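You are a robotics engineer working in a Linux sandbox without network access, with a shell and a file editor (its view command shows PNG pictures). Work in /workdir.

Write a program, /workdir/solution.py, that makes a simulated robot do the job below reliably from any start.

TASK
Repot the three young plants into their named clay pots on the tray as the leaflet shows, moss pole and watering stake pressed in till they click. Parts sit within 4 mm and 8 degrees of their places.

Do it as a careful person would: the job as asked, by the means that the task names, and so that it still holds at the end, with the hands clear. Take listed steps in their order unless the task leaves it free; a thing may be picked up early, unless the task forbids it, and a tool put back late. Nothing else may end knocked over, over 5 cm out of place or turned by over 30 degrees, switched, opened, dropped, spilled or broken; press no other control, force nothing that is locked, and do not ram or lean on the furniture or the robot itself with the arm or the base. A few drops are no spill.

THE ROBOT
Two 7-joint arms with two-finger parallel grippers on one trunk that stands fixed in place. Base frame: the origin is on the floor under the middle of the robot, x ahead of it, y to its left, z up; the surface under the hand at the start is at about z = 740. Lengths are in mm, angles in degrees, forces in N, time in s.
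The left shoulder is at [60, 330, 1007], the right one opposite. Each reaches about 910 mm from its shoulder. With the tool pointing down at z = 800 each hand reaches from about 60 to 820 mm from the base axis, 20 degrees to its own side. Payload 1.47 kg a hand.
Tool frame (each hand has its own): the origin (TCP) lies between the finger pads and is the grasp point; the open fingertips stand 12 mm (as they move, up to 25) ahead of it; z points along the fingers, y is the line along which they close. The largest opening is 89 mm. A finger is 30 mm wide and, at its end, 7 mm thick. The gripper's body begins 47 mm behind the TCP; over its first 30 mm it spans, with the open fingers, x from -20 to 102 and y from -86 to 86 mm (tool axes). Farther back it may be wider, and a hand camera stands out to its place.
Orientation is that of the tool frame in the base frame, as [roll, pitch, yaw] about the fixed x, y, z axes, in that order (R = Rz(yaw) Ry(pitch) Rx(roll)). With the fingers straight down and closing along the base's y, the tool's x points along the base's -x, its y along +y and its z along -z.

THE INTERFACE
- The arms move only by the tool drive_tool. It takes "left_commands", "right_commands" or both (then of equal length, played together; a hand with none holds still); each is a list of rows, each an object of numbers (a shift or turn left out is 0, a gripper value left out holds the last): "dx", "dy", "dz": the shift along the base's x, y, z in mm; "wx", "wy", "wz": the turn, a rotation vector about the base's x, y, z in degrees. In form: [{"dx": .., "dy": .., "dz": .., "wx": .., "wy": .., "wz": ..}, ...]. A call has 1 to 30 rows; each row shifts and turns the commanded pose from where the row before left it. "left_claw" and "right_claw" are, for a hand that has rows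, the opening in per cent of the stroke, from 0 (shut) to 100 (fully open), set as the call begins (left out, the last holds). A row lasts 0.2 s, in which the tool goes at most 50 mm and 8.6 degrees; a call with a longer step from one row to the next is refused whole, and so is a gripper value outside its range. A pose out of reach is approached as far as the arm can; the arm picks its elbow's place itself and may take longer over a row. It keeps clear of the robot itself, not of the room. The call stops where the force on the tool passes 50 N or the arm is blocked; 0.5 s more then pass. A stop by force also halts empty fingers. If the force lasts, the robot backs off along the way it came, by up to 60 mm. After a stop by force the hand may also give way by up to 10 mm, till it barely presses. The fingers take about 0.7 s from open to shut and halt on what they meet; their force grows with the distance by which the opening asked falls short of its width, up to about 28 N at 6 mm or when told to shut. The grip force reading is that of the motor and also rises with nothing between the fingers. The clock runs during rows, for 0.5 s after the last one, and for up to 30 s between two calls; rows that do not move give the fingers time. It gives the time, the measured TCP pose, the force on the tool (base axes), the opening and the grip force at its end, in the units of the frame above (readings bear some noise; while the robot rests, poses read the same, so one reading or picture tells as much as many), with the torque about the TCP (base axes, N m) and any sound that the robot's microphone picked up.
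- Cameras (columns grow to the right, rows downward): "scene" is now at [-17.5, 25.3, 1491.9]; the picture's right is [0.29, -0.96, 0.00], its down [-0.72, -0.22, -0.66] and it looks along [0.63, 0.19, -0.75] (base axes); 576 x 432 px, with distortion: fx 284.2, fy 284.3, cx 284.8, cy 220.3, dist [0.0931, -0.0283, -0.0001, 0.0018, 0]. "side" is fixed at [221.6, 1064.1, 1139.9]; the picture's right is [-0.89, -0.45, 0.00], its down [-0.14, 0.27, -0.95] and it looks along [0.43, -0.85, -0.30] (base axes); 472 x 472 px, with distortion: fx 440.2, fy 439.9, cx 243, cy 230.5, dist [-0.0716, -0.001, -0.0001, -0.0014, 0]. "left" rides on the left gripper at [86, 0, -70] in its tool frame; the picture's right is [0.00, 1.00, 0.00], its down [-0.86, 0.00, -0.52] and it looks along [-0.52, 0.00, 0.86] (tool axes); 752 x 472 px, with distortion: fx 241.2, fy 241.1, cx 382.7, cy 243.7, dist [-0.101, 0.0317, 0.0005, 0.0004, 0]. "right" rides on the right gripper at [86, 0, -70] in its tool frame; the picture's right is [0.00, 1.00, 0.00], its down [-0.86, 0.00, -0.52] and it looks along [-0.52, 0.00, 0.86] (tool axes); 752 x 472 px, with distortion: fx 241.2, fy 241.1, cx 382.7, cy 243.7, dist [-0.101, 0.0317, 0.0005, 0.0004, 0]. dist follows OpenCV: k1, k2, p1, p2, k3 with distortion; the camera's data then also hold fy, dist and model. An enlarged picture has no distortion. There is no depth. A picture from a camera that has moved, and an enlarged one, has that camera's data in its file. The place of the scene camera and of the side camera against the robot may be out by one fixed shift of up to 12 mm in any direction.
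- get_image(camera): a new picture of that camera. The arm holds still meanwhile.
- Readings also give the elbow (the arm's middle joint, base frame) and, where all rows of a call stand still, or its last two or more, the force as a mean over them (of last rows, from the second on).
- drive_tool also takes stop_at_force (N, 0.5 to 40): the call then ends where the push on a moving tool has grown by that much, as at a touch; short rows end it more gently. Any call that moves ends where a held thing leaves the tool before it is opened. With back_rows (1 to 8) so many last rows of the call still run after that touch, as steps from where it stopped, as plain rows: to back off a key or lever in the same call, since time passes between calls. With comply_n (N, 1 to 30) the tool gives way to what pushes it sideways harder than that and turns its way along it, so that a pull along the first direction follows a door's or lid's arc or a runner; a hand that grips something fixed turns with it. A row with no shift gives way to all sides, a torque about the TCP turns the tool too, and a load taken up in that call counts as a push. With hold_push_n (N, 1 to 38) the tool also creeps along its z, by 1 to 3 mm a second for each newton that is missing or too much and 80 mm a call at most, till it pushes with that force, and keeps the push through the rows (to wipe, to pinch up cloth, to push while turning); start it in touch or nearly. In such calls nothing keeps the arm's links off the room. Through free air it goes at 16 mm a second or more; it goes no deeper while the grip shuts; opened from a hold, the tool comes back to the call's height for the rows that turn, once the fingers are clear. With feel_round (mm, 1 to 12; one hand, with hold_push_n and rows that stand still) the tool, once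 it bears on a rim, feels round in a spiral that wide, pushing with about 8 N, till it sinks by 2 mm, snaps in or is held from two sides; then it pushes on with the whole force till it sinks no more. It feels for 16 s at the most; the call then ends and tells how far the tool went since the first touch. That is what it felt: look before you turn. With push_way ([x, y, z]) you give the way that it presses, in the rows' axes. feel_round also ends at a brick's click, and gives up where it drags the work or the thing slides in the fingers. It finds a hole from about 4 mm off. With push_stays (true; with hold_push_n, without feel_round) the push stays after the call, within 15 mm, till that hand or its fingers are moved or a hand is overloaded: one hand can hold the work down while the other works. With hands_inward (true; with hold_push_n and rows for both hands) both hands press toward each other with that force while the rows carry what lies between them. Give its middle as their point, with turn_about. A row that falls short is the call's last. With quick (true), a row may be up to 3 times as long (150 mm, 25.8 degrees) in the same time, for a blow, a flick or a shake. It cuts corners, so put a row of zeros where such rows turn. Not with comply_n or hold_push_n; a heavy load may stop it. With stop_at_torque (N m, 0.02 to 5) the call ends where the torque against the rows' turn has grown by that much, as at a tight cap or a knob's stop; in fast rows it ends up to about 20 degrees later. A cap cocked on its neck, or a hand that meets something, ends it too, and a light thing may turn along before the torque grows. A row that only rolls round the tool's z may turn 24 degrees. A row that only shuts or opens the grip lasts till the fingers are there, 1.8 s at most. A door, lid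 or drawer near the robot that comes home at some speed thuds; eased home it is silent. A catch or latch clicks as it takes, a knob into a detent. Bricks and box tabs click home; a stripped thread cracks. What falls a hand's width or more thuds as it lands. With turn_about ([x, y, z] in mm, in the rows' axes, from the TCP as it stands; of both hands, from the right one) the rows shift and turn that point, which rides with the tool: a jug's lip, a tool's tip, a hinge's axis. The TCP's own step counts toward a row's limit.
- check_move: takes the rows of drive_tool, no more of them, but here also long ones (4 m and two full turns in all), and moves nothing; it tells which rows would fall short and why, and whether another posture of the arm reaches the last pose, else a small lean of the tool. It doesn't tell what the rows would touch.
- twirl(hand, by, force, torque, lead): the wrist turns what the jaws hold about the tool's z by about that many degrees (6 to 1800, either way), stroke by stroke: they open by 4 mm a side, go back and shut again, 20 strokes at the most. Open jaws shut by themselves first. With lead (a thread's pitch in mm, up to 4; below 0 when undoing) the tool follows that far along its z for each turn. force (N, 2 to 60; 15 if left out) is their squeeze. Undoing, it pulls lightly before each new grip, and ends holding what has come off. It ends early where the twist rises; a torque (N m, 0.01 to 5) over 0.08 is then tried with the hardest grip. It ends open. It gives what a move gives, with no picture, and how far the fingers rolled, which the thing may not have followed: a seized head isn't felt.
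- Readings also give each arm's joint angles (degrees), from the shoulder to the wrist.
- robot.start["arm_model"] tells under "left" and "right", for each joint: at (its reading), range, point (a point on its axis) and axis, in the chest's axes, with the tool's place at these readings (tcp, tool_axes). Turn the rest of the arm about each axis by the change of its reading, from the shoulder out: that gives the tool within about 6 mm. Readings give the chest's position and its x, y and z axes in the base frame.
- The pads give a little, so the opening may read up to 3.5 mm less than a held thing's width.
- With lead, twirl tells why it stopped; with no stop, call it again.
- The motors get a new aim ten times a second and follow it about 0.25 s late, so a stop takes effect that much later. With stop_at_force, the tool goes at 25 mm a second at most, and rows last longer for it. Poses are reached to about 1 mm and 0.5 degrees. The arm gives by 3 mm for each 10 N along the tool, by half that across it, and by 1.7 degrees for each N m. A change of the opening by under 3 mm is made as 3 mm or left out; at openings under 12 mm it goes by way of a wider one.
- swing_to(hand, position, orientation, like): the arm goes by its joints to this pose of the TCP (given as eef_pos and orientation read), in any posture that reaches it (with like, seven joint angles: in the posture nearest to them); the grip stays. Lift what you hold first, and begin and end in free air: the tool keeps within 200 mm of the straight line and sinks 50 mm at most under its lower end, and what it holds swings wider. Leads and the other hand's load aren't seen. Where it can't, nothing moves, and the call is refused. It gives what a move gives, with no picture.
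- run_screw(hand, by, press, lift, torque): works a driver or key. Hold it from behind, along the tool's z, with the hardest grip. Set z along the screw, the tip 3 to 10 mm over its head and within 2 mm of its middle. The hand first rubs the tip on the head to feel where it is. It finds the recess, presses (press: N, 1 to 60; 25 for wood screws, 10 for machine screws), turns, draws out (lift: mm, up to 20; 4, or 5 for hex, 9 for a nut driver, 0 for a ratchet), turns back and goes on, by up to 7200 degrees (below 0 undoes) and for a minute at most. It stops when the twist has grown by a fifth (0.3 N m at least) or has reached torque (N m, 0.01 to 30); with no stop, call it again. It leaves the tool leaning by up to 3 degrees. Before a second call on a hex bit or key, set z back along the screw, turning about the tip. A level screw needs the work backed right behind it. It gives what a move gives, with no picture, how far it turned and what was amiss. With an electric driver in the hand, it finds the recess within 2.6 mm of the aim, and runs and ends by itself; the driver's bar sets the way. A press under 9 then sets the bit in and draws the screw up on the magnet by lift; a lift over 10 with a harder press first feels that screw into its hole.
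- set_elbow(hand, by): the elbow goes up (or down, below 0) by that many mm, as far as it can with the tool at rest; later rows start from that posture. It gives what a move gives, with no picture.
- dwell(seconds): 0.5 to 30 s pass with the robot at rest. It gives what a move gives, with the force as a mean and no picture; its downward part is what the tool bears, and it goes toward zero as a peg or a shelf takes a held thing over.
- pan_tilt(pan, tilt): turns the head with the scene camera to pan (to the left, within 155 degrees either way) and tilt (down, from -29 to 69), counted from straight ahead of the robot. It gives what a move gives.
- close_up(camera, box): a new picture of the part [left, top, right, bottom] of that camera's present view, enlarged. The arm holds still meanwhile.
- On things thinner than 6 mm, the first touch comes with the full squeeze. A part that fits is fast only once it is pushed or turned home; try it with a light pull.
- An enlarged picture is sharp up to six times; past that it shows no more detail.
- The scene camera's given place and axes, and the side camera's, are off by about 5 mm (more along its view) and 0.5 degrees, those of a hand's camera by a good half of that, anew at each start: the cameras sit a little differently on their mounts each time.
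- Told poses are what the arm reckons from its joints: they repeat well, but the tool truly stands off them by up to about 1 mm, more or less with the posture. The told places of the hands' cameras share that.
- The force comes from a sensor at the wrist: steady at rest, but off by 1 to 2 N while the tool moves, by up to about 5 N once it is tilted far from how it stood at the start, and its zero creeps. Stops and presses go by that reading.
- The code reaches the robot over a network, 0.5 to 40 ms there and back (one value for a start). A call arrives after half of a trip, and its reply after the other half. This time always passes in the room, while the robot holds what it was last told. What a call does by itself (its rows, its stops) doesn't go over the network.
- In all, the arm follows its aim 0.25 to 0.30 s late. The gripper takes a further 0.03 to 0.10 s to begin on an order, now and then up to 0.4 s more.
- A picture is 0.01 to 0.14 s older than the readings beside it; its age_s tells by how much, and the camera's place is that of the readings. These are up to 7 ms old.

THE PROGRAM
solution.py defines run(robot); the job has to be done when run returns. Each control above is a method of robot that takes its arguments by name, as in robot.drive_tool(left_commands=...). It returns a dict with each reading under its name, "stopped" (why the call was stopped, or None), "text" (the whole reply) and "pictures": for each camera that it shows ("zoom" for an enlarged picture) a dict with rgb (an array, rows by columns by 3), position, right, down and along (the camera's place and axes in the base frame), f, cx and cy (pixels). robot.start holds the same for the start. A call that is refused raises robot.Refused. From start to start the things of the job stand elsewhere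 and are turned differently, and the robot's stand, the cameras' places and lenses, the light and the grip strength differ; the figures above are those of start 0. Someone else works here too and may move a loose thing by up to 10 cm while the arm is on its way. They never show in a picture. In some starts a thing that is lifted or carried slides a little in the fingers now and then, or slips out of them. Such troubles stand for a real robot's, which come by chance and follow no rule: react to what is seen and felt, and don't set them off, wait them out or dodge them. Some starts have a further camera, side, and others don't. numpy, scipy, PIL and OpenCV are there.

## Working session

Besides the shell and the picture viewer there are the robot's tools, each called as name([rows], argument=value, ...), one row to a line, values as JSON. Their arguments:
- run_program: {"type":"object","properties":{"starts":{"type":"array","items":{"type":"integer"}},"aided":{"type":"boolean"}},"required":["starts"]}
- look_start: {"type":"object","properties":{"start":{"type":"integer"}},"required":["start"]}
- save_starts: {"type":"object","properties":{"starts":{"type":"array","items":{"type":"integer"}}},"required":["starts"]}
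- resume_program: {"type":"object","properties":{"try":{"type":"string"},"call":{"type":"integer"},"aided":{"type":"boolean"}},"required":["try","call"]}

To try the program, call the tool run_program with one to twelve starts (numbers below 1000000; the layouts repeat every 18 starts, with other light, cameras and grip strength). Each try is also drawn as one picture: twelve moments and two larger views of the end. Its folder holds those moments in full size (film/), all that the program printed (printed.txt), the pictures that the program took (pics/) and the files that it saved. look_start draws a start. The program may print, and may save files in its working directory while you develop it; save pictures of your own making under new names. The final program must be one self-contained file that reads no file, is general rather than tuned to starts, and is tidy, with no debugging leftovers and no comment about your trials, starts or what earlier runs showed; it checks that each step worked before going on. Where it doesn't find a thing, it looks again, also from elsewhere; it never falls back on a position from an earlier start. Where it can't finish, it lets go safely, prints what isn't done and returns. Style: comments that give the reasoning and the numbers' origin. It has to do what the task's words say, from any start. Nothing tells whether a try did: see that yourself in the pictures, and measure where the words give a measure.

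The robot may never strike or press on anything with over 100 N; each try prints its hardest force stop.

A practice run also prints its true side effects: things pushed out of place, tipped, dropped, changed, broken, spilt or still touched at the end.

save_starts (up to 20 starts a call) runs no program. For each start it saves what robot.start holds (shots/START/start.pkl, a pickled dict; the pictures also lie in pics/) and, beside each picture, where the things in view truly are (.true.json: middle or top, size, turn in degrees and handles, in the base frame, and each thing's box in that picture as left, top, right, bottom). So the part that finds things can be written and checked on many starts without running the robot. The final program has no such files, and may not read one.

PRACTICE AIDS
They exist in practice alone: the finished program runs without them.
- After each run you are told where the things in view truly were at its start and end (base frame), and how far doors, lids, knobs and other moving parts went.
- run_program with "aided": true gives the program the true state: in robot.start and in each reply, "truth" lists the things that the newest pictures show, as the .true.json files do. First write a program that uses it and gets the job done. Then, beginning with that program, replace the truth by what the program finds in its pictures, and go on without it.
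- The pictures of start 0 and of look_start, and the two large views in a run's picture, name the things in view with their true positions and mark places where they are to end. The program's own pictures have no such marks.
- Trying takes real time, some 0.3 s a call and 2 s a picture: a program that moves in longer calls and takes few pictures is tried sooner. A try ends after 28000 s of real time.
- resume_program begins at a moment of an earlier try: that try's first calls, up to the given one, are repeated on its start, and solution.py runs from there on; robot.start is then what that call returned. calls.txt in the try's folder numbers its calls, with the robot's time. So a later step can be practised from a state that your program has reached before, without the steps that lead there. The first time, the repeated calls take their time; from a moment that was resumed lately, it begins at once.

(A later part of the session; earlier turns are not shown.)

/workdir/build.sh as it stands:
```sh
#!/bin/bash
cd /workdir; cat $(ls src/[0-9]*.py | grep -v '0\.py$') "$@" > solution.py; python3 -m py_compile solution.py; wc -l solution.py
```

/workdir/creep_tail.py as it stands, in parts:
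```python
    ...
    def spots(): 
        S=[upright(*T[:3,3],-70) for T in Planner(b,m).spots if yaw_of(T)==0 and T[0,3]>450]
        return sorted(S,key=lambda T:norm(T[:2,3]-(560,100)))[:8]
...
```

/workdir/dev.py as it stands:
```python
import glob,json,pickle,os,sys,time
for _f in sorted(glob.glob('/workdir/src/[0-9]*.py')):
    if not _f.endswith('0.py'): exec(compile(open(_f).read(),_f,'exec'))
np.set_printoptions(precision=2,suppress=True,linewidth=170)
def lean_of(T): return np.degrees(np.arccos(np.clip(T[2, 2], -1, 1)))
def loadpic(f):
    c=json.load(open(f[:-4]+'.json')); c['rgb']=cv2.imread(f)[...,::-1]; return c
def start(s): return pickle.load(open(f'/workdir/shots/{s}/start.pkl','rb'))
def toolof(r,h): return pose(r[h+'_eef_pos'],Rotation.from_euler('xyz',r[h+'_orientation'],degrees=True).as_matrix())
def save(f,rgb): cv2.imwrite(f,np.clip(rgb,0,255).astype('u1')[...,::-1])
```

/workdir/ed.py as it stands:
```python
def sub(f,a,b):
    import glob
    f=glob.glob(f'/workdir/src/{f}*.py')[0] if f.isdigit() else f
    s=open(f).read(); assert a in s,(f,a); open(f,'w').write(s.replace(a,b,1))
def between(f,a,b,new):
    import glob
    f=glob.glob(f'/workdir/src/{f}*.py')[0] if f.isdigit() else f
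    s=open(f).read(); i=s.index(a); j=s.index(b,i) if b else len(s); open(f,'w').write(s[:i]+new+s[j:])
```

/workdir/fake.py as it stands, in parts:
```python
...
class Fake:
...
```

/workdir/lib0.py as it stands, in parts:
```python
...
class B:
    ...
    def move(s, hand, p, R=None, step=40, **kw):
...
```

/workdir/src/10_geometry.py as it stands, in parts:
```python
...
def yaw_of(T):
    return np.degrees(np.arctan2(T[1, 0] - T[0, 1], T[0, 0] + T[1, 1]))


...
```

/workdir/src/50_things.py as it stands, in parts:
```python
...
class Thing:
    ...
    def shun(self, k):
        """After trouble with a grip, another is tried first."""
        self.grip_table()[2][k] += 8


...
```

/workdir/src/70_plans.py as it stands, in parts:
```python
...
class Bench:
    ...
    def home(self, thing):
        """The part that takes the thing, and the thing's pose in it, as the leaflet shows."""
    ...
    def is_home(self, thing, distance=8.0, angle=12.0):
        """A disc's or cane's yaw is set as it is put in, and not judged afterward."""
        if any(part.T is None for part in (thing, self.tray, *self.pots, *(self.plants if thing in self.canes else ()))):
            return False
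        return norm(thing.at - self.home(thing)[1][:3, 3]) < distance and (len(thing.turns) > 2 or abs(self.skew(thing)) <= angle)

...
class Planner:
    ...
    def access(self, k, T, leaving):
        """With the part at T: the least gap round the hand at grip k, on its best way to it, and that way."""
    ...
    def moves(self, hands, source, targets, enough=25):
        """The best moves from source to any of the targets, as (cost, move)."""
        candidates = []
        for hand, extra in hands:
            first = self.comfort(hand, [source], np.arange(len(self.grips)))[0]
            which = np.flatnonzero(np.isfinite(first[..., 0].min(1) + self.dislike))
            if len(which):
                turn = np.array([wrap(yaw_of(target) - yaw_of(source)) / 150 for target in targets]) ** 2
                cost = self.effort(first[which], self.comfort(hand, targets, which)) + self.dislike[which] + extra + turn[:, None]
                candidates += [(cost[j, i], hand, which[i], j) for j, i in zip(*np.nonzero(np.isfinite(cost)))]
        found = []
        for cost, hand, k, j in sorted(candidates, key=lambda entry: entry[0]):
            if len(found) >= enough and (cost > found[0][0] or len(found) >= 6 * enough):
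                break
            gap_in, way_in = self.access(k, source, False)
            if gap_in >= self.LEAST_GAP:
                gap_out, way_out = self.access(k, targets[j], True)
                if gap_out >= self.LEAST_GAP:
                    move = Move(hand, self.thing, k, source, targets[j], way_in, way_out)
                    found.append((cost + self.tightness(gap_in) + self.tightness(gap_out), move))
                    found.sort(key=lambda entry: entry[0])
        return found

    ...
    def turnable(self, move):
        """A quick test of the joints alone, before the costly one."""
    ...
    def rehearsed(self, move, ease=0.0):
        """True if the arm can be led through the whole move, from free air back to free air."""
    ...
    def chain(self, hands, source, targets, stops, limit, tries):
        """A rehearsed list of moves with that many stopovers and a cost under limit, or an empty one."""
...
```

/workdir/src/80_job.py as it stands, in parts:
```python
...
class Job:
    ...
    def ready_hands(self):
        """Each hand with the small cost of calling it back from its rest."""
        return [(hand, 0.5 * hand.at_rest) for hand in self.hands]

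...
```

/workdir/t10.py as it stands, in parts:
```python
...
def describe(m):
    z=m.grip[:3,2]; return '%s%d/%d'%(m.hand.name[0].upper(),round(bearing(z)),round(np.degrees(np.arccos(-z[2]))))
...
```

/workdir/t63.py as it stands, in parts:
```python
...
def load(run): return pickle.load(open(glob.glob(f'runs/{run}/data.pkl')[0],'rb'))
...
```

```bash
cd /workdir && ./build.sh && cat > t84.py <<'EOF'
from t10 import *
D=pickle.load(open('runs/048_start105/data.pkl','rb'))
d=[d for d in D['data'] if d['call']>523][0]
f=Fake(15); j=Job(f); b=j.bench
for t,T in zip(b.things,d['belief']): t.T=T
m=b.plants[0]; print(m.T[:3,3],yaw_of(m.T),b.is_home(m,30,180),b.home(m)[1][:3,3])
P=Planner(b,m); print(len(P.spots))
print([ (k,round(P.access(k,m.T,False)[0],1)) for k in P.usual])
ms=P.moves(j.ready_hands(),m.T,P.spots[::2],20); print(len(ms),[(round(c),describe(x)) for c,x in ms[:5]])
for c,x in ms[:3]: print(P.turnable(x),P.rehearsed(x),P.rehearsed(x,.5),x.descent is not None)
EOF
python3 t84.py
```

```text
2276 solution.py
[719.89 367.85 757.  ] -89.1656865271146 True [720.25 366.2  757.  ]
594
[(np.int64(0), np.float64(3.5)), (np.int64(1), -1.0), (np.int64(2), np.float64(4.8)), (np.int64(3), -1.0), (np.int64(4), np.float64(2.4)), (np.int64(5), -1.0), (np.int64(6), -1.0)]
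35 [(5, 'L45/85'), (5, 'L45/85'), (5, 'L45/85'), (5, 'L45/85'), (5, 'L45/85')]
True False False True
True True True True
True True True True
```

```bash
cd /workdir && cat > e20.py <<'EOF'
from ed import *
sub('70','''            gap_in, way_in = self.access(k, source, False)
            if gap_in >= self.LEAST_GAP:
''','''            gap_in, way_in = self.access(k, source, False)
            # A grip that the arm later proves unable to get to must not fill the whole list.
            if gap_in >= self.LEAST_GAP and sum((move.hand, move.k) == (hand, k) for _, move in found) < 8:
''')
EOF
python3 e20.py && ./build.sh && cat >> t84.py <<'EOF'
m.shun(2); P=Planner(b,m); t0=time.time(); print([describe(x) for x in P.chain(j.ready_hands(),m.T,P.spots[::2],0,np.inf,20)],time.time()-t0)
EOF
python3 t84.py | tail -1; (python3 t10.py 0 2 4 6 8 10 12 14 16 > o1 2>&1 &  python3 t10.py 1 3 5 7 9 11 13 15 17 > o2 2>&1; wait); cat o1 o2 | sed 's/  */ /g' | tr -d '\n' | sed 's/start/\nstart/g' | cut -c1-420
```

```text
2277 solution.py
['L45/85'] 1.9262096881866455
Still running in the background as job /tmp/bash_jobs.1000/eaddd7cfd770 (pid 15699).
```

```bash
cd /workdir && cat o1 o2 | sed 's/  */ /g' | tr -d '\n' | sed 's/start/\nstart/g; s/ ;/;/g; s/terr [^;]*; crea [^;]*; slat [^;]*;/pots;/; s/drai /d/g' | cut -c1-330; ./build.sh
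```

```text
start 0 pots; dL0/0; dL0/0; dL0/8; elep L-81/30; mone R15/75 STOP; mone L45/75; mons R45/75 STOP; mons L-90/45 STOP; mons L45/85; moss L120/45; wate L0/15; turn mons L120/45; turn mone L60/85; turn elep L-60/15;All three plants are repotted. cpu 57 t 563
start 2 terr L0/10; crea L30/10; slat R123/18; dL0/0; dL0/0; dL-150/8; elep L-81/30; mone R-15/60 STOP; mone L45/75; mons R45/85 STOP; mons L-90/45 STOP; mons L45/85; moss L45/45; wate L30/15; turn mons L45/45; turn mone L60/85; turn elep L-60/15;All three plants are repotted. cpu 62 t 562
start 4 terr L-90/10; crea L153/18; slat R135/10; dL0/0; dL-30/16; dL0/16; elep L-81/60; mone L-90/40 STOP; mone L45/75; mons R45/85 STOP; mons L45/85 STOP; mons L2/84; moss L30/45; wate L75/30; turn mons L45/45; turn mone L60/85; turn elep L-30/30;All three plants are repotted. cpu 81 t 552
start 6 dL-120/55 STOP; terr L-165/10; crea L-153/18; slat L-150/10; dL0/0; dL0/0; dL-90/16; elep L-81/60; mone L-60/60 STOP; mone L45/75; mons R45/75 STOP; mons L45/85; moss L45/45; wate R60/30; turn mons L45/45; turn mone L60/85; turn elep L-30/30;All three plants are repotted. cpu 72 t 572
start 8 terr L-30/10; crea L30/10; slat L30/10; dL0/0; dL180/16; dL60/16; elep L-21/72 STOP; elep L-81/30; mone L0/60; mons R45/85 STOP; mons L-90/45 STOP; mons L45/85; moss L90/45; wate L45/30; turn mons L60/45; turn mone L60/85; turn elep L-15/75;All three plants are repotted. cpu 102 t 540
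start 10 terr L-165/10; crea L30/10; slat L-12/18; dL0/0; dL0/0; dL0/16; elep L-21/72 STOP; elep L-81/30; mone R15/75 STOP; mone L45/75; mons R45/75 STOP; mons L-90/45 STOP; mons L45/85; moss L45/45; wate L30/15; turn mons L120/45; turn mone L60/85; turn elep L-60/15;All three plants are repotted. cpu 73 t 587
start 12 terr L0/10; crea L-30/10; slat L90/10; dL0/0; dL0/0; dL-30/16; elep L-81/30; mone L-15/75 STOP; mone L45/75; mons R45/75 STOP; mons L45/75 STOP; mons L2/84; moss L45/45; wate L30/15; turn mons L120/45; turn mone L60/85; turn elep L-30/30;All three plants are repotted. cpu 93 t 544
start 14 terr L-60/10; crea L30/10; slat L-135/10; dL0/8; dL0/0; dL-30/16; elep L-81/60; mone L-45/60 STOP; mone L45/75; mons R-40/60 STOP; mons L-40/60 STOP; mons L45/85; moss L45/45; wate L15/15; turn mons L120/45; turn mone L60/85; turn elep L-60/15;All three plants are repotted. cpu 127 t 549
start 16 terr L0/10; crea L-12/18; slat L-117/18; dL0/0; dL180/16; dR-120/16; elep L-81/30; mone L0/60; mons R45/75 STOP; mons L45/75 STOP; FAKE: fell shortLooking again, as the left arm fell short. mons L-40/60 STOP; mons L2/84; moss L30/45; wate R90/30; turn mons L45/45; turn mone L60/85; turn elep L-30/30;All three plants are
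start 1 terr L30/10; crea L-60/10; slat R165/10; dL0/0; dL0/16; dR180/16; elep L-81/60; mone R-30/60 STOP; mone L45/75; mons R-40/60 STOP; mons L-40/60 STOP; mons L2/84; moss L30/45; wate R75/30; turn mons L45/45; turn mone L60/85; turn elep L-30/30;All three plants are repotted. cpu 88 t 595
start 3 terr L60/10; crea L90/10; slat L3/18; dL0/8; dL90/16; dR120/16; elep L-21/72 STOP; elep L-81/60; mone R45/75 STOP; mone L45/75; mons R45/75 STOP; mons L-90/45 STOP; mons L45/85; moss L45/45; wate R75/30; turn mons L60/45; turn mone L60/85; turn elep L-30/30;All three plants are repotted. cpu 96 t 613
start 5 terr L0/10; crea L165/10; slat L-60/10; dL0/0; dL0/0; dL0/8; elep L-81/30; mone L0/75 STOP; mone L45/75; mons R45/75 STOP; mons L-90/45 STOP; mons L45/85; moss L165/45; wate L45/15; turn mons L120/45; turn mone L60/85; turn elep L-60/15;All three plants are repotted. cpu 76 t 551
start 7 terr L-165/10; crea L135/10; slat R-30/10; dL0/0; dL0/16; dR150/16; elep L-81/30; mone R-60/40 STOP; mone L105/85; mons R45/75 STOP; mons L-90/45 STOP; mons L45/85; moss L30/45; wate R60/30; turn mons L105/45; turn mone L60/85; turn elep L-30/30;All three plants are repotted. cpu 93 t 588
start 9 terr L165/10; crea L135/10; slat L-75/10; dL0/0; dL0/0; dL-90/16; elep L-81/30; mone L-30/60 STOP; mone L45/75; mons R45/75 STOP; mons L45/85; moss L15/45; wate L-15/15; turn mons L60/45; turn mone L60/85; turn elep L-15/75;All three plants are repotted. cpu 71 t 515
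start 11 terr L-165/10; crea L105/10; slat L-108/18; dL180/16; dL150/16; dR0/16; elep L-21/72 STOP; elep L-81/60; mone L0/60; mons R45/85 STOP; mons L-90/45 STOP; mons L45/85; moss L15/45; wate R60/30; turn mons L105/45; turn mone L60/85; turn elep L-30/30;All three plants are repotted. cpu 102 t 574
start 13 terr L-30/10; crea L-135/10; slat L105/10; dL0/0; dL180/8; dL90/16; elep L-21/72 STOP; elep L-81/60; mone R0/75 STOP; mone L45/75; mons R45/75 STOP; mons R177/80 STOP; mons L45/85; moss L30/45; wate L15/15; turn mons L60/45; turn mone L60/85; turn elep L-15/75;All three plants are repotted. cpu 108 t 586
start 15 terr L135/10; crea L-30/10; slat L-153/18; dL0/0; dL0/0; dL120/16; elep L-2/77 STOP; elep L-81/30; mone R15/75 STOP; mone L45/75; mons R45/75 STOP; mons L45/85; moss L45/45; wate L15/15; turn mons L120/45; turn mone L60/85; turn elep L-60/15;All three plants are repotted. cpu 75 t 555
start 17 terr L-165/10; crea L105/10; slat R147/18; dL30/8; dL-120/16; dR30/16; elep L-81/30; mone L-90/60 STOP; mone L75/85; mons R45/75 STOP; mons L-90/45 STOP; mons L45/85; moss L45/45; wate R120/30; turn mons L105/45; turn mone L60/85; turn elep L-30/30;All three plants are repotted. cpu 68 t 576
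2277 solution.py
```

run_program(starts=[106,107,108,109,110,111,112,113,114,115,116,117])

```text
start 106: the program ran to its end; ended at 697 s after 368 calls; force stops 0; side effects: none; picture: runs/049_start106/film.png
truly, at the start (base frame, mm): windowsill tray middle [726.0, 90.0, 750.0], turned -89.0 degrees; terracotta windowsill pot middle [712.0, 486.0, 790.0], turned 12.0 degrees; drain disc middle [442.0, 64.0, 755.0], turned -173.0 degrees; young monstera middle [768.0, -219.0, 861.0], turned 10.0 degrees; cream windowsill pot middle [451.0, 443.0, 790.0], turned -90.0 degrees; drain disc middle [573.0, 159.0, 755.0], turned 122.0 degrees; young money tree middle [656.0, -240.0, 856.0], turned 10.0 degrees; slate windowsill pot middle [479.0, 304.0, 790.0], turned -171.0 degrees; drain disc middle [586.0, 24.0, 755.0], turned 148.0 degrees; young elephant ear middle [542.0, -258.0, 872.0], turned 10.0 degrees; moss pole middle [595.0, -112.0, 857.0], turned -90.0 degrees; watering stake middle [535.0, -112.0, 808.0], turned -90.0 degrees; leaflet middle [924.0, 166.0, 873.0], turned -85.0 degrees; cane block middle [565.0, -112.0, 759.0], turned -90.0 degrees; nursery pack middle [654.0, -230.0, 777.0], turned -80.0 degrees
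truly, at the end (base frame, mm): windowsill tray middle [726.0, 90.0, 750.0], turned -89.0 degrees; terracotta windowsill pot middle [724.0, 225.0, 794.0], turned -90.0 degrees; drain disc middle [726.0, 90.0, 764.0], turned -180.0 degrees; young monstera middle [714.0, 225.0, 869.0], turned -86.0 degrees; cream windowsill pot middle [726.0, 90.0, 794.0], turned -88.0 degrees; drain disc middle [724.0, 225.0, 764.0], turned 120.0 degrees; young money tree middle [717.0, 90.0, 865.0], turned -90.0 degrees; slate windowsill pot middle [729.0, -45.0, 794.0], turned -94.0 degrees; drain disc middle [729.0, -43.0, 764.0], turned 151.0 degrees; young elephant ear middle [733.0, -53.0, 881.0], turned 22.0 degrees; moss pole middle [745.0, 227.0, 908.0], turned -72.0 degrees; watering stake middle [721.0, -24.0, 859.0], turned -115.0 degrees
truly, parts that move: brown carton right bottom flap turns from 90 (shut) to 0 (open) degrees: -0 at the start, -0 to -0 on the way, -0 at the end; brown carton back bottom flap turns from 90 (shut) to 0 (open) degrees: 0 at the start, 0 to 0 on the way, 0 at the end; brown carton back wall turns from 90 (shut) to 0 (open) degrees: 178 at the start, 178 to 178 on the way, 178 at the end; brown carton back top flap turns from 90 (shut) to 0 (open) degrees: 0 at the start, 0 to 0 on the way, 0 at the end
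All three plants are repotted.

start 107: the program ran to its end; ended at 662 s after 368 calls; force stops 0; side effects: none; picture: runs/049_start107/film.png
truly, at the start (base frame, mm): windowsill tray middle [732.0, 56.0, 750.0], turned 87.0 degrees; terracotta windowsill pot middle [727.0, 422.0, 790.0], turned 140.0 degrees; drain disc middle [488.0, 181.0, 755.0], turned -66.0 degrees; young monstera middle [744.0, -233.0, 861.0], turned -1.0 degrees; cream windowsill pot middle [512.0, 498.0, 790.0], turned -20.0 degrees; drain disc middle [570.0, 147.0, 755.0], turned 92.0 degrees; young money tree middle [629.0, -232.0, 856.0], turned -1.0 degrees; slate windowsill pot middle [501.0, 331.0, 790.0], turned -64.0 degrees; drain disc middle [437.0, -80.0, 755.0], turned -44.0 degrees; young elephant ear middle [514.0, -229.0, 872.0], turned -1.0 degrees; moss pole middle [498.0, 22.0, 857.0], turned -110.0 degrees; watering stake middle [442.0, 42.0, 808.0], turned -110.0 degrees; cane block middle [470.0, 32.0, 759.0], turned -110.0 degrees; nursery pack middle [629.0, -222.0, 777.0], turned -91.0 degrees; cedar slat middle [525.0, -515.0, 750.0], turned -88.0 degrees; cedar slat middle [577.0, -519.0, 750.0], turned -91.0 degrees
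truly, at the end (base frame, mm): windowsill tray middle [732.0, 56.0, 750.0], turned 87.0 degrees; terracotta windowsill pot middle [739.0, 192.0, 794.0], turned 84.0 degrees; drain disc middle [739.0, 190.0, 764.0], turned -65.0 degrees; young monstera middle [731.0, 192.0, 869.0], turned -92.0 degrees; cream windowsill pot middle [732.0, 55.0, 794.0], turned -95.0 degrees; drain disc middle [733.0, 57.0, 764.0], turned 88.0 degrees; young money tree middle [721.0, 54.0, 865.0], turned -88.0 degrees; slate windowsill pot middle [726.0, -79.0, 794.0], turned -96.0 degrees; drain disc middle [726.0, -79.0, 764.0], turned -32.0 degrees; young elephant ear middle [729.0, -88.0, 881.0], turned 17.0 degrees; moss pole middle [762.0, 191.0, 908.0], turned -92.0 degrees; watering stake middle [720.0, -58.0, 859.0], turned -132.0 degrees
All three plants are repotted.

start 108: the program ran to its end; ended at 649 s after 362 calls; force stops 0; side effects: none; picture: runs/049_start108/film.png
truly, at the start (base frame, mm): windowsill tray middle [724.0, 231.0, 750.0], turned -90.0 degrees; terracotta windowsill pot middle [717.0, 583.0, 790.0], turned 16.0 degrees; drain disc middle [582.0, 313.0, 755.0], turned 23.0 degrees; young monstera middle [790.0, -140.0, 861.0], turned -15.0 degrees; cream windowsill pot middle [384.0, 504.0, 790.0], turned -98.0 degrees; drain disc middle [602.0, 227.0, 755.0], turned -93.0 degrees; young money tree middle [679.0, -112.0, 856.0], turned -15.0 degrees; slate windowsill pot middle [430.0, 219.0, 790.0], turned -81.0 degrees; drain disc middle [600.0, 78.0, 755.0], turned -71.0 degrees; young elephant ear middle [568.0, -81.0, 872.0], turned -15.0 degrees; moss pole middle [502.0, 93.0, 857.0], turned -94.0 degrees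; watering stake middle [442.0, 97.0, 808.0], turned -94.0 degrees; cane block middle [472.0, 95.0, 759.0], turned -94.0 degrees; cedar slat middle [525.0, -415.0, 750.0], turned -88.0 degrees; cedar slat middle [577.0, -419.0, 750.0], turned -91.0 degrees; nursery pack middle [681.0, -102.0, 777.0], turned -105.0 degrees
truly, at the end (base frame, mm): windowsill tray middle [724.0, 231.0, 750.0], turned -90.0 degrees; terracotta windowsill pot middle [724.0, 365.0, 794.0], turned 89.0 degrees; drain disc middle [724.0, 363.0, 764.0], turned 26.0 degrees; young monstera middle [717.0, 367.0, 869.0], turned -91.0 degrees; cream windowsill pot middle [725.0, 231.0, 794.0], turned -92.0 degrees; drain disc middle [724.0, 231.0, 764.0], turned -59.0 degrees; young money tree middle [715.0, 232.0, 865.0], turned -90.0 degrees; slate windowsill pot middle [722.0, 96.0, 794.0], turned -93.0 degrees; drain disc middle [721.0, 95.0, 764.0], turned -38.0 degrees; young elephant ear middle [728.0, 87.0, 881.0], turned 20.0 degrees; moss pole middle [747.0, 366.0, 908.0], turned -87.0 degrees; watering stake middle [717.0, 116.0, 859.0], turned -41.0 degrees
All three plants are repotted.

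start 109: the program ran to its end; ended at 709 s after 364 calls; force stops 0; side effects: none; picture: runs/049_start109/film.png
truly, at the start (base frame, mm): windowsill tray middle [728.0, 67.0, 750.0], turned -89.0 degrees; terracotta windowsill pot middle [741.0, 418.0, 790.0], turned -91.0 degrees; drain disc middle [550.0, 157.0, 755.0], turned 18.0 degrees; young monstera middle [796.0, -237.0, 861.0], turned 24.0 degrees; cream windowsill pot middle [482.0, 494.0, 790.0], turned 152.0 degrees; drain disc middle [586.0, 14.0, 755.0], turned -6.0 degrees; young money tree middle [692.0, -284.0, 856.0], turned 24.0 degrees; slate windowsill pot middle [418.0, 183.0, 790.0], turned -19.0 degrees; drain disc middle [386.0, -42.0, 755.0], turned -78.0 degrees; young elephant ear middle [587.0, -330.0, 872.0], turned 24.0 degrees; moss pole middle [589.0, -92.0, 857.0], turned -93.0 degrees; watering stake middle [529.0, -88.0, 808.0], turned -93.0 degrees; nursery pack middle [688.0, -275.0, 777.0], turned -66.0 degrees; cedar slat middle [525.0, -565.0, 750.0], turned -88.0 degrees; cedar slat middle [577.0, -569.0, 750.0], turned -91.0 degrees; cedar slat middle [629.0, -573.0, 750.0], turned -90.0 degrees
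truly, at the end (base frame, mm): windowsill tray middle [728.0, 67.0, 750.0], turned -89.0 degrees; terracotta windowsill pot middle [726.0, 204.0, 794.0], turned -88.0 degrees; drain disc middle [728.0, 204.0, 764.0], turned 30.0 degrees; young monstera middle [718.0, 204.0, 869.0], turned -87.0 degrees; cream windowsill pot middle [727.0, 67.0, 794.0], turned 89.0 degrees; drain disc middle [728.0, 67.0, 764.0], turned 1.0 degrees; young money tree middle [718.0, 67.0, 865.0], turned -90.0 degrees; slate windowsill pot middle [732.0, -68.0, 794.0], turned -91.0 degrees; drain disc middle [732.0, -68.0, 764.0], turned -61.0 degrees; young elephant ear middle [736.0, -75.0, 881.0], turned 20.0 degrees; moss pole middle [749.0, 205.0, 908.0], turned -73.0 degrees; watering stake middle [726.0, -46.0, 859.0], turned -99.0 degrees
truly, parts that move: brown carton right bottom flap turns from 90 (shut) to 0 (open) degrees: -0 at the start, -0 to -0 on the way, -0 at the end
All three plants are repotted.

start 110: the program ran to its end; ended at 691 s after 379 calls; force stops 0; side effects: none; picture: runs/049_start110/film.png
truly, at the start (base frame, mm): windowsill tray middle [707.0, 206.0, 750.0], turned -90.0 degrees; terracotta windowsill pot middle [707.0, 539.0, 790.0], turned 10.0 degrees; drain disc middle [494.0, 525.0, 755.0], turned 143.0 degrees; young monstera middle [812.0, -101.0, 861.0], turned 5.0 degrees; cream windowsill pot middle [495.0, 410.0, 790.0], turned -89.0 degrees; drain disc middle [567.0, 211.0, 755.0], turned 15.0 degrees; young money tree middle [698.0, -113.0, 856.0], turned 5.0 degrees; slate windowsill pot middle [416.0, 256.0, 790.0], turned -56.0 degrees; drain disc middle [453.0, 123.0, 755.0], turned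 149.0 degrees; young elephant ear middle [583.0, -123.0, 872.0], turned 5.0 degrees; moss pole middle [594.0, 27.0, 857.0], turned -96.0 degrees; watering stake middle [534.0, 33.0, 808.0], turned -96.0 degrees; cane block middle [564.0, 30.0, 759.0], turned -96.0 degrees; cedar slat middle [525.0, -415.0, 750.0], turned -88.0 degrees; nursery pack middle [697.0, -103.0, 777.0], turned -85.0 degrees; cedar slat middle [577.0, -419.0, 750.0], turned -91.0 degrees
truly, at the end (base frame, mm): windowsill tray middle [708.0, 206.0, 750.0], turned -90.0 degrees; terracotta windowsill pot middle [708.0, 340.0, 794.0], turned 89.0 degrees; drain disc middle [708.0, 337.0, 764.0], turned 145.0 degrees; young monstera middle [700.0, 339.0, 869.0], turned -95.0 degrees; cream windowsill pot middle [707.0, 206.0, 794.0], turned -88.0 degrees; drain disc middle [708.0, 205.0, 764.0], turned 37.0 degrees; young money tree middle [698.0, 207.0, 865.0], turned -90.0 degrees; slate windowsill pot middle [707.0, 71.0, 794.0], turned -95.0 degrees; drain disc middle [708.0, 73.0, 764.0], turned 151.0 degrees; young elephant ear middle [711.0, 62.0, 881.0], turned 20.0 degrees; moss pole middle [731.0, 336.0, 908.0], turned -60.0 degrees; watering stake middle [701.0, 92.0, 859.0], turned -71.0 degrees
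All three plants are repotted.

start 111: the program ran to its end; ended at 1202 s after 612 calls; force stops 0; side effects: none; picture: runs/049_start111/film.png
truly, at the start (base frame, mm): windowsill tray middle [734.0, 100.0, 750.0], turned -93.0 degrees; terracotta windowsill pot middle [733.0, 515.0, 790.0], turned -88.0 degrees; drain disc middle [579.0, 96.0, 755.0], turned -100.0 degrees; young monstera middle [748.0, -232.0, 861.0], turned -3.0 degrees; cream windowsill pot middle [553.0, 427.0, 790.0], turned -30.0 degrees; drain disc middle [506.0, 4.0, 755.0], turned -85.0 degrees; young money tree middle [634.0, -226.0, 856.0], turned -3.0 degrees; slate windowsill pot middle [472.0, 270.0, 790.0], turned -103.0 degrees; drain disc middle [452.0, 136.0, 755.0], turned -75.0 degrees; young elephant ear middle [519.0, -218.0, 872.0], turned -3.0 degrees; moss pole middle [594.0, -109.0, 857.0], turned -101.0 degrees; watering stake middle [535.0, -98.0, 808.0], turned -101.0 degrees; cane block middle [565.0, -104.0, 759.0], turned -101.0 degrees; nursery pack middle [634.0, -216.0, 777.0], turned -93.0 degrees; cedar slat middle [525.0, -565.0, 750.0], turned -88.0 degrees; cedar slat middle [577.0, -569.0, 750.0], turned -91.0 degrees
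truly, at the end (base frame, mm): windowsill tray middle [735.0, 100.0, 750.0], turned -93.0 degrees; terracotta windowsill pot middle [742.0, 236.0, 794.0], turned -95.0 degrees; drain disc middle [734.0, 100.0, 764.0], turned -92.0 degrees; young monstera middle [732.0, 237.0, 869.0], turned -89.0 degrees; cream windowsill pot middle [733.0, 100.0, 794.0], turned -95.0 degrees; drain disc middle [731.0, -34.0, 764.0], turned -95.0 degrees; young money tree middle [724.0, 103.0, 865.0], turned -93.0 degrees; slate windowsill pot middle [728.0, -34.0, 794.0], turned -95.0 degrees; drain disc middle [743.0, 236.0, 764.0], turned -67.0 degrees; young elephant ear middle [731.0, -43.0, 881.0], turned 15.0 degrees; moss pole middle [762.0, 237.0, 908.0], turned -76.0 degrees; watering stake middle [723.0, -13.0, 859.0], turned -87.0 degrees
truly, parts that move: brown carton right wall turns from 90 (shut) to 0 (open) degrees: 2 at the start, 2 to 2 on the way, 2 at the end; brown carton back wall turns from 90 (shut) to 0 (open) degrees: 178 at the start, 178 to 178 on the way, 178 at the end
Looking again, as the elephant ear did not come along as it was taken.
Looking again, as the monstera slipped out of the fingers.
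Looking again, as the monstera slid down in the fingers.
Looking again, as the left arm was stopped: stopped in row 5 (left hand): the held thing left the tool; the commanded pose is now the measured one.
Looking again, as the monstera slipped out of the fingers.
All three plants are repotted.

start 112: the program ran to its end; ended at 646 s after 346 calls; force stops 0; side effects: none; picture: runs/049_start112/film.png
truly, at the start (base frame, mm): windowsill tray middle [726.0, 153.0, 750.0], turned -89.0 degrees; terracotta windowsill pot middle [681.0, 556.0, 790.0], turned 20.0 degrees; drain disc middle [586.0, 183.0, 755.0], turned 4.0 degrees; young monstera middle [715.0, -182.0, 861.0], turned 12.0 degrees; cream windowsill pot middle [395.0, 428.0, 790.0], turned 117.0 degrees; drain disc middle [494.0, 128.0, 755.0], turned 69.0 degrees; young money tree middle [604.0, -207.0, 856.0], turned 12.0 degrees; slate windowsill pot middle [459.0, 266.0, 790.0], turned -101.0 degrees; drain disc middle [584.0, 66.0, 755.0], turned -17.0 degrees; young elephant ear middle [491.0, -230.0, 872.0], turned 12.0 degrees; moss pole middle [524.0, -30.0, 857.0], turned -84.0 degrees; watering stake middle [464.0, -36.0, 808.0], turned -84.0 degrees; nursery pack middle [602.0, -197.0, 777.0], turned -78.0 degrees; cane block middle [494.0, -33.0, 759.0], turned -84.0 degrees; cedar slat middle [525.0, -515.0, 750.0], turned -88.0 degrees; cedar slat middle [577.0, -519.0, 750.0], turned -91.0 degrees
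truly, at the end (base frame, mm): windowsill tray middle [726.0, 153.0, 750.0], turned -89.0 degrees; terracotta windowsill pot middle [725.0, 288.0, 794.0], turned 89.0 degrees; drain disc middle [727.0, 287.0, 764.0], turned 1.0 degrees; young monstera middle [715.0, 286.0, 869.0], turned -90.0 degrees; cream windowsill pot middle [727.0, 153.0, 794.0], turned 89.0 degrees; drain disc middle [727.0, 153.0, 764.0], turned 92.0 degrees; young money tree middle [715.0, 153.0, 865.0], turned -90.0 degrees; slate windowsill pot middle [728.0, 18.0, 794.0], turned -87.0 degrees; drain disc middle [728.0, 18.0, 764.0], turned -29.0 degrees; young elephant ear middle [730.0, 9.0, 881.0], turned 21.0 degrees; moss pole middle [746.0, 285.0, 908.0], turned -74.0 degrees; watering stake middle [719.0, 38.0, 859.0], turned -84.0 degrees
All three plants are repotted.

start 113: the program ran to its end; ended at 654 s after 361 calls; force stops 0; side effects: none; picture: runs/049_start113/film.png
truly, at the start (base frame, mm): windowsill tray middle [708.0, 243.0, 750.0], turned -88.0 degrees; terracotta windowsill pot middle [683.0, 608.0, 790.0], turned -29.0 degrees; drain disc middle [537.0, 303.0, 755.0], turned -140.0 degrees; young monstera middle [811.0, -164.0, 861.0], turned -21.0 degrees; cream windowsill pot middle [477.0, 608.0, 790.0], turned -3.0 degrees; drain disc middle [397.0, 219.0, 755.0], turned 0.0 degrees; young money tree middle [704.0, -123.0, 856.0], turned -21.0 degrees; slate windowsill pot middle [456.0, 458.0, 790.0], turned -176.0 degrees; drain disc middle [492.0, -24.0, 755.0], turned -13.0 degrees; young elephant ear middle [597.0, -80.0, 872.0], turned -21.0 degrees; moss pole middle [535.0, 137.0, 857.0], turned -99.0 degrees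; watering stake middle [476.0, 146.0, 808.0], turned -99.0 degrees; cane block middle [505.0, 141.0, 759.0], turned -99.0 degrees; cedar slat middle [525.0, -415.0, 750.0], turned -88.0 degrees; cedar slat middle [577.0, -419.0, 750.0], turned -91.0 degrees; nursery pack middle [708.0, -114.0, 777.0], turned -111.0 degrees
truly, at the end (base frame, mm): windowsill tray middle [708.0, 243.0, 750.0], turned -88.0 degrees; terracotta windowsill pot middle [703.0, 379.0, 794.0], turned -89.0 degrees; drain disc middle [705.0, 377.0, 764.0], turned -152.0 degrees; young monstera middle [694.0, 378.0, 869.0], turned -89.0 degrees; cream windowsill pot middle [708.0, 243.0, 794.0], turned -84.0 degrees; drain disc middle [710.0, 243.0, 764.0], turned 3.0 degrees; young money tree middle [698.0, 242.0, 865.0], turned -87.0 degrees; slate windowsill pot middle [713.0, 107.0, 794.0], turned 89.0 degrees; drain disc middle [713.0, 106.0, 764.0], turned 1.0 degrees; young elephant ear middle [718.0, 98.0, 881.0], turned 22.0 degrees; moss pole middle [725.0, 378.0, 908.0], turned -86.0 degrees; watering stake middle [707.0, 126.0, 859.0], turned -82.0 degrees
All three plants are repotted.

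start 114: the program ran to its end; ended at 733 s after 383 calls; force stops 0; side effects: none; picture: runs/049_start114/film.png
truly, at the start (base frame, mm): windowsill tray middle [708.0, 133.0, 750.0], turned -90.0 degrees; terracotta windowsill pot middle [709.0, 437.0, 790.0], turned 170.0 degrees; drain disc middle [379.0, 15.0, 755.0], turned -104.0 degrees; young monstera middle [682.0, -172.0, 861.0], turned 6.0 degrees; cream windowsill pot middle [439.0, 461.0, 790.0], turned 96.0 degrees; drain disc middle [557.0, 98.0, 755.0], turned 175.0 degrees; young money tree middle [568.0, -186.0, 856.0], turned 6.0 degrees; slate windowsill pot middle [523.0, 263.0, 790.0], turned 46.0 degrees; drain disc middle [860.0, -31.0, 755.0], turned 93.0 degrees; young elephant ear middle [453.0, -197.0, 872.0], turned 6.0 degrees; moss pole middle [586.0, -40.0, 857.0], turned -99.0 degrees; watering stake middle [527.0, -31.0, 808.0], turned -99.0 degrees; nursery pack middle [567.0, -176.0, 777.0], turned -84.0 degrees; cedar slat middle [577.0, -519.0, 750.0], turned -91.0 degrees; cedar slat middle [525.0, -515.0, 750.0], turned -88.0 degrees; cedar slat middle [629.0, -523.0, 750.0], turned -90.0 degrees
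truly, at the end (base frame, mm): windowsill tray middle [708.0, 133.0, 750.0], turned -90.0 degrees; terracotta windowsill pot middle [710.0, 268.0, 794.0], turned 88.0 degrees; drain disc middle [710.0, -2.0, 764.0], turned -119.0 degrees; young monstera middle [701.0, 271.0, 869.0], turned -91.0 degrees; cream windowsill pot middle [709.0, 131.0, 794.0], turned 90.0 degrees; drain disc middle [708.0, 134.0, 764.0], turned -178.0 degrees; young money tree middle [699.0, 132.0, 865.0], turned -89.0 degrees; slate windowsill pot middle [710.0, -1.0, 794.0], turned 92.0 degrees; drain disc middle [709.0, 267.0, 764.0], turned 89.0 degrees; young elephant ear middle [713.0, -12.0, 881.0], turned 19.0 degrees; moss pole middle [732.0, 270.0, 908.0], turned -91.0 degrees; watering stake middle [703.0, 17.0, 859.0], turned -86.0 degrees
Looking again, as no free way to carry the drain disc for the slate pot.
All three plants are repotted.

start 115: the program ran to its end; ended at 695 s after 364 calls; force stops 0; side effects: none; picture: runs/049_start115/film.png
truly, at the start (base frame, mm): windowsill tray middle [729.0, 95.0, 750.0], turned -91.0 degrees; terracotta windowsill pot middle [722.0, 425.0, 790.0], turned 166.0 degrees; drain disc middle [593.0, 136.0, 755.0], turned -7.0 degrees; young monstera middle [831.0, -211.0, 861.0], turned 13.0 degrees; cream windowsill pot middle [599.0, 571.0, 790.0], turned 5.0 degrees; drain disc middle [599.0, 456.0, 755.0], turned -111.0 degrees; young money tree middle [720.0, -239.0, 856.0], turned 13.0 degrees; slate windowsill pot middle [493.0, 253.0, 790.0], turned 94.0 degrees; drain disc middle [552.0, 41.0, 755.0], turned -136.0 degrees; young elephant ear middle [608.0, -264.0, 872.0], turned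 13.0 degrees; moss pole middle [542.0, -58.0, 857.0], turned -86.0 degrees; watering stake middle [482.0, -63.0, 808.0], turned -86.0 degrees; cane block middle [512.0, -60.0, 759.0], turned -86.0 degrees; nursery pack middle [718.0, -229.0, 777.0], turned -77.0 degrees
truly, at the end (base frame, mm): windowsill tray middle [729.0, 95.0, 750.0], turned -91.0 degrees; terracotta windowsill pot middle [731.0, 230.0, 794.0], turned 87.0 degrees; drain disc middle [728.0, 95.0, 764.0], turned -2.0 degrees; young monstera middle [723.0, 230.0, 869.0], turned -90.0 degrees; cream windowsill pot middle [729.0, 95.0, 794.0], turned -92.0 degrees; drain disc middle [729.0, 227.0, 764.0], turned -124.0 degrees; young money tree middle [720.0, 95.0, 865.0], turned -90.0 degrees; slate windowsill pot middle [727.0, -42.0, 794.0], turned 88.0 degrees; drain disc middle [726.0, -40.0, 764.0], turned -154.0 degrees; young elephant ear middle [730.0, -49.0, 881.0], turned 19.0 degrees; moss pole middle [754.0, 230.0, 908.0], turned -59.0 degrees; watering stake middle [720.0, -20.0, 859.0], turned -70.0 degrees
All three plants are repotted.

start 116: the program ran to its end; ended at 648 s after 352 calls; force stops 0; side effects: none; picture: runs/049_start116/film.png
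truly, at the start (base frame, mm): windowsill tray middle [739.0, 149.0, 750.0], turned -90.0 degrees; terracotta windowsill pot middle [722.0, 512.0, 790.0], turned 61.0 degrees; drain disc middle [604.0, 173.0, 755.0], turned -25.0 degrees; young monstera middle [826.0, -283.0, 861.0], turned -20.0 degrees; cream windowsill pot middle [490.0, 503.0, 790.0], turned -81.0 degrees; drain disc middle [589.0, 83.0, 755.0], turned -105.0 degrees; young money tree middle [718.0, -245.0, 856.0], turned -20.0 degrees; slate windowsill pot middle [505.0, 326.0, 790.0], turned -87.0 degrees; drain disc middle [459.0, 84.0, 755.0], turned 105.0 degrees; young elephant ear middle [610.0, -205.0, 872.0], turned -20.0 degrees; moss pole middle [617.0, -48.0, 857.0], turned -67.0 degrees; watering stake middle [562.0, -72.0, 808.0], turned -67.0 degrees; cane block middle [590.0, -60.0, 759.0], turned -67.0 degrees; nursery pack middle [722.0, -236.0, 777.0], turned -110.0 degrees; cedar slat middle [525.0, -515.0, 750.0], turned -88.0 degrees
truly, at the end (base frame, mm): windowsill tray middle [739.0, 149.0, 750.0], turned -90.0 degrees; terracotta windowsill pot middle [739.0, 283.0, 794.0], turned 90.0 degrees; drain disc middle [739.0, 284.0, 764.0], turned -32.0 degrees; young monstera middle [730.0, 284.0, 869.0], turned -89.0 degrees; cream windowsill pot middle [739.0, 150.0, 794.0], turned -89.0 degrees; drain disc middle [741.0, 15.0, 764.0], turned -90.0 degrees; young money tree middle [731.0, 149.0, 865.0], turned -91.0 degrees; slate windowsill pot middle [739.0, 15.0, 794.0], turned -89.0 degrees; drain disc middle [739.0, 150.0, 764.0], turned 118.0 degrees; young elephant ear middle [743.0, 7.0, 881.0], turned 22.0 degrees; moss pole middle [761.0, 284.0, 908.0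], turned -59.0 degrees; watering stake middle [732.0, 35.0, 859.0], turned -55.0 degrees
All three plants are repotted.

start 117: the program ran to its end; ended at 1001 s after 436 calls; force stops 0; side effects: none; picture: runs/049_start117/film.png
truly, at the start (base frame, mm): windowsill tray middle [724.0, 155.0, 750.0], turned -93.0 degrees; terracotta windowsill pot middle [716.0, 461.0, 790.0], turned -151.0 degrees; drain disc middle [601.0, 242.0, 755.0], turned -174.0 degrees; young monstera middle [728.0, -213.0, 861.0], turned -4.0 degrees; cream windowsill pot middle [521.0, 527.0, 790.0], turned -29.0 degrees; drain disc middle [437.0, 154.0, 755.0], turned -81.0 degrees; young money tree middle [614.0, -206.0, 856.0], turned -4.0 degrees; slate windowsill pot middle [519.0, 352.0, 790.0], turned 170.0 degrees; drain disc middle [581.0, 76.0, 755.0], turned 45.0 degrees; young elephant ear middle [499.0, -197.0, 872.0], turned -4.0 degrees; moss pole middle [579.0, -48.0, 857.0], turned -62.0 degrees; watering stake middle [526.0, -76.0, 808.0], turned -62.0 degrees; nursery pack middle [614.0, -196.0, 777.0], turned -94.0 degrees; cedar slat middle [577.0, -519.0, 750.0], turned -91.0 degrees; cedar slat middle [525.0, -515.0, 750.0], turned -88.0 degrees; cedar slat middle [629.0, -523.0, 750.0], turned -89.0 degrees
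truly, at the end (base frame, mm): windowsill tray middle [724.0, 155.0, 750.0], turned -93.0 degrees; terracotta windowsill pot middle [730.0, 289.0, 794.0], turned -94.0 degrees; drain disc middle [732.0, 290.0, 764.0], turned 179.0 degrees; young monstera middle [533.0, -862.0, 790.0], turned -49.0 degrees; cream windowsill pot middle [724.0, 157.0, 794.0], turned -93.0 degrees; drain disc middle [724.0, 156.0, 764.0], turned -92.0 degrees; young money tree middle [715.0, 156.0, 865.0], turned -94.0 degrees; slate windowsill pot middle [715.0, 21.0, 794.0], turned 85.0 degrees; drain disc middle [716.0, 21.0, 764.0], turned 58.0 degrees; young elephant ear middle [718.0, 14.0, 881.0], turned 17.0 degrees; moss pole middle [579.0, -48.0, 857.0], turned -62.0 degrees; watering stake middle [526.0, -76.0, 808.0], turned -62.0 degrees
Looking again, as the money tree did not come along as it was taken.
Looking again, as no free way to carry the monstera.
Looking again, as no free way to carry the monstera.
Looking again, as the monstera slid down in the fingers.
Looking again, as not to be found: monstera.
Looking again, as not to be found: monstera.
Looking again, as not to be found: monstera.
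Not in place: monstera, moss pole, watering stake.
```

```bash
cd /workdir && sed -n '1,60p' marg.py | cut -c1-220; ls runs/049_start106; head -c 600 runs/049_start106/printed.txt
```

```text
import pickle,glob,sys,numpy as np
def w(a,p): return (a+p/2)%p-p/2
def judge(T):
    """T: list of (name,centre,yaw)"""
    g=lambda n:[t for t in T if n in t[0]]
    tr=g('tray')[-1]; ty=-90+w(tr[2]+90,180); c=np.array(tr[1][:2]); d=lambda a:np.array([np.cos(np.radians(a)),np.sin(np.radians(a))])
    out=[]; worst=[0,0]
    def add(n,e,a,z):
        out.append('%s %.1f/%d%s'%(n,np.linalg.norm(e),a,' Z%+d'%z if abs(z)>1 else '')); worst[0]=max(worst[0],np.linalg.norm(e)); worst[1]=max(worst[1],abs(a))
    for k,(pn,ln,z,ya,cn,cz) in enumerate((('terracotta','monstera',869,0,'moss pole',908),('cream','money',865,0,None,0),('slate','elephant',881,110,'stake',859))):
        ring=c+(k-1)*135*d(ty); p=g(pn+' w')[-1]; pc=np.array(p[1][:2]); add(pn[:2],pc-ring,w(p[2]-ty,180),p[1][2]-794)
        ds=[t for t in g('disc') if np.linalg.norm(t[1][:2]-pc)<30]
        if ds: add('d',ds[-1][1][:2]-pc,0,ds[-1][1][2]-764)
        else: out.append('d ?')
        l=g(ln)[-1]; o=l[1][:2]+(8.8,10.06,8.84)[k]*d(l[2]+90)+(.5,-.1,.1)[k]*d(l[2]); add(ln[:3],o-pc,w(l[2]-ty-ya,360),l[1][2]-z); out[-1]+='(%.1f/%d)'%(np.linalg.norm(o-ring),w(l[2]-ya-p[2],180))
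        if cn: q=g(cn)[-1]; add('c',q[1][:2]-(o+22*d(l[2]+90)),0,q[1][2]-cz)
    return '%.1f %d | '%tuple(worst)+' '.join(out)
if __name__=='__main__':
  for f in sorted(sum((glob.glob(f'runs/{a}*/data.pkl') for a in sys.argv[1:]),[])):
    D=pickle.load(open(f,'rb')); T=[(t['name'],t['centre'],t['yaw']) for d in D['data'] for t in d['truth'] if 'yaw' in t]
    try: print(f[5:-9],judge(T))
    except Exception as e: print(f,e)
calls.txt
film
film.png
pics
printed.txt
solution.py
All three plants are repotted.
```

```bash
cd /workdir && cat m1.py m2.py | cut -c1-200; ls runs/049_start117/pics/*.png | sed 's/.*\///; s/.png//' | tr '\n' ' ' | cut -c600-; echo; sed -n '283,345p' runs/049_start117/calls.txt | cut -c1-130
```

```text
import sys,cv2,numpy as np,glob
d=sys.argv[1]; ims=[]
for n in sys.argv[3:]:
    f=glob.glob(f'runs/{d}/pics/{int(n):03d}_*.png')[0]; im=cv2.imread(f); im=cv2.resize(im,(640,int(640*im.shape[0]/im.shape[1]))); cv2.putText(im,n,(5,20),0,.7,(0,255,255),2); ims.append(im)
c=int(sys.argv[2]); h=max(i.shape[0] for i in ims); ims=[np.pad(i,((0,h-i.shape[0]),(0,0),(0,0))) for i in ims]
while len(ims)%c: ims.append(0*ims[0])
cv2.imwrite('a.png',np.vstack([np.hstack(ims[i:i+c]) for i in range(0,len(ims),c)]))
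import sys,cv2,numpy as np,glob
d=sys.argv[1]; fs=[f for f in sorted(glob.glob(f'runs/{d}/pics/*.png')) if int(sys.argv[2])<=int(f.split('/')[-1][:3])<=int(sys.argv[3])]; ims=[]
for f in fs:
    im=cv2.imread(f); im=cv2.resize(im,(320,200),interpolation=cv2.INTER_AREA); cv2.putText(im,f.split('/')[-1][:5],(5,15),0,.5,(0,255,255),2); ims.append(im)
c=6
while len(ims)%c: ims.append(0*ims[0])
cv2.imwrite('a.png',np.vstack([np.hstack(ims[i:i+c]) for i in range(0,len(ims),c)]))
260_left 264_right 268_scene 269_zoom 272_left 274_left 278_left 282_left 285_left 289_left 295_right 298_right 302_right 306_right 308_right 315_right 320_left 323_left 327_right 331_scene 332_zoom 335_right 339_right 342_right 346_right 348_right 354_right 360_left 363_left 367_right 370_scene 371_zoom 376_right 378_right 382_right 386_right 390_right 397_left 400_left 404_right 409_left 412_left 417_right 421_right 427_left 430_left 434_right 439_left 442_left 447_right 451_right 457_left 460_left 464_right 469_left 472_left 477_right 481_right 

283 513.1 s get_image
284 515.1 s swing_to
285 515.8 s drive_tool
286 515.8 s get_image
287 519.0 s swing_to
288 522.8 s swing_to
289 523.9 s drive_tool
290 524.0 s get_image
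291 537.9 s swing_to
292 538.9 s pan_tilt
293 538.9 s get_image
294 538.9 s close_up
295 562.2 s swing_to
296 564.3 s drive_tool
297 564.3 s get_image
298 565.4 s drive_tool
299 568.9 s drive_tool
300 568.9 s get_image
301 569.9 s drive_tool
302 572.2 s drive_tool
303 572.3 s get_image
304 574.0 s drive_tool
305 577.9 s drive_tool
306 578.8 s drive_tool
307 578.8 s get_image
308 582.5 s drive_tool
309 582.5 s get_image
310 583.6 s drive_tool
311 584.7 s drive_tool
312 588.3 s drive_tool
313 589.4 s drive_tool
314 593.0 s drive_tool
315 593.0 s get_image
316 595.2 s drive_tool
317 598.8 s swing_to
318 601.1 s swing_to
319 601.8 s drive_tool
320 601.8 s get_image
321 603.8 s swing_to
322 604.5 s drive_tool
323 604.5 s get_image
324 607.9 s swing_to
325 611.6 s swing_to
326 612.8 s drive_tool
327 612.8 s get_image
328 627.0 s swing_to
329 628.0 s pan_tilt
330 628.0 s get_image
331 628.1 s close_up
332 661.1 s swing_to
333 663.5 s swing_to
334 665.7 s drive_tool
335 665.7 s get_image
336 669.3 s drive_tool
337 669.3 s get_image
338 670.3 s drive_tool
339 671.2 s drive_tool
340 673.6 s drive_tool
341 673.6 s get_image
342 675.3 s drive_tool
343 678.6 s drive_tool
344 681.9 s drive_tool
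345 681.9 s get_image
```

```bash
cd /workdir && python3 m2.py 049_start117 295 417; sed -n '345,385p' runs/049_start117/calls.txt | cut -c1-60 | tr '\n' ';'
```

```text
345 681.9 s get_image;346 683.9 s drive_tool;347 685.2 s drive_tool;348 686.8 s dwell;349 686.8 s get_image;350 689.8 s drive_tool;351 692.3 s swing_to;352 694.7 s swing_to;353 696.9 s swing_to;354 697.6 s drive_tool;355 697.6 s get_image;356 699.6 s swing_to;357 700.3 s drive_tool;358 700.3 s get_image;359 703.7 s swing_to;360 707.5 s swing_to;361 709.2 s drive_tool;362 709.2 s get_image;363 742.3 s swing_to;364 744.8 s swing_to;365 745.5 s drive_tool;366 745.6 s get_image;367 747.4 s swing_to;368 749.0 s drive_tool;369 749.0 s get_image;370 752.4 s swing_to;371 756.0 s swing_to;372 757.2 s swing_to;373 758.7 s drive_tool;374 758.7 s get_image;375 761.8 s swing_to;376 763.9 s swing_to;377 764.6 s drive_tool;378 764.6 s get_image;379 797.5 s swing_to;380 799.2 s swing_to;381 801.4 s swing_to;382 802.9 s drive_tool;383 802.9 s get_image;384 804.7 s swing_to;385 805.4 s drive_tool;
```

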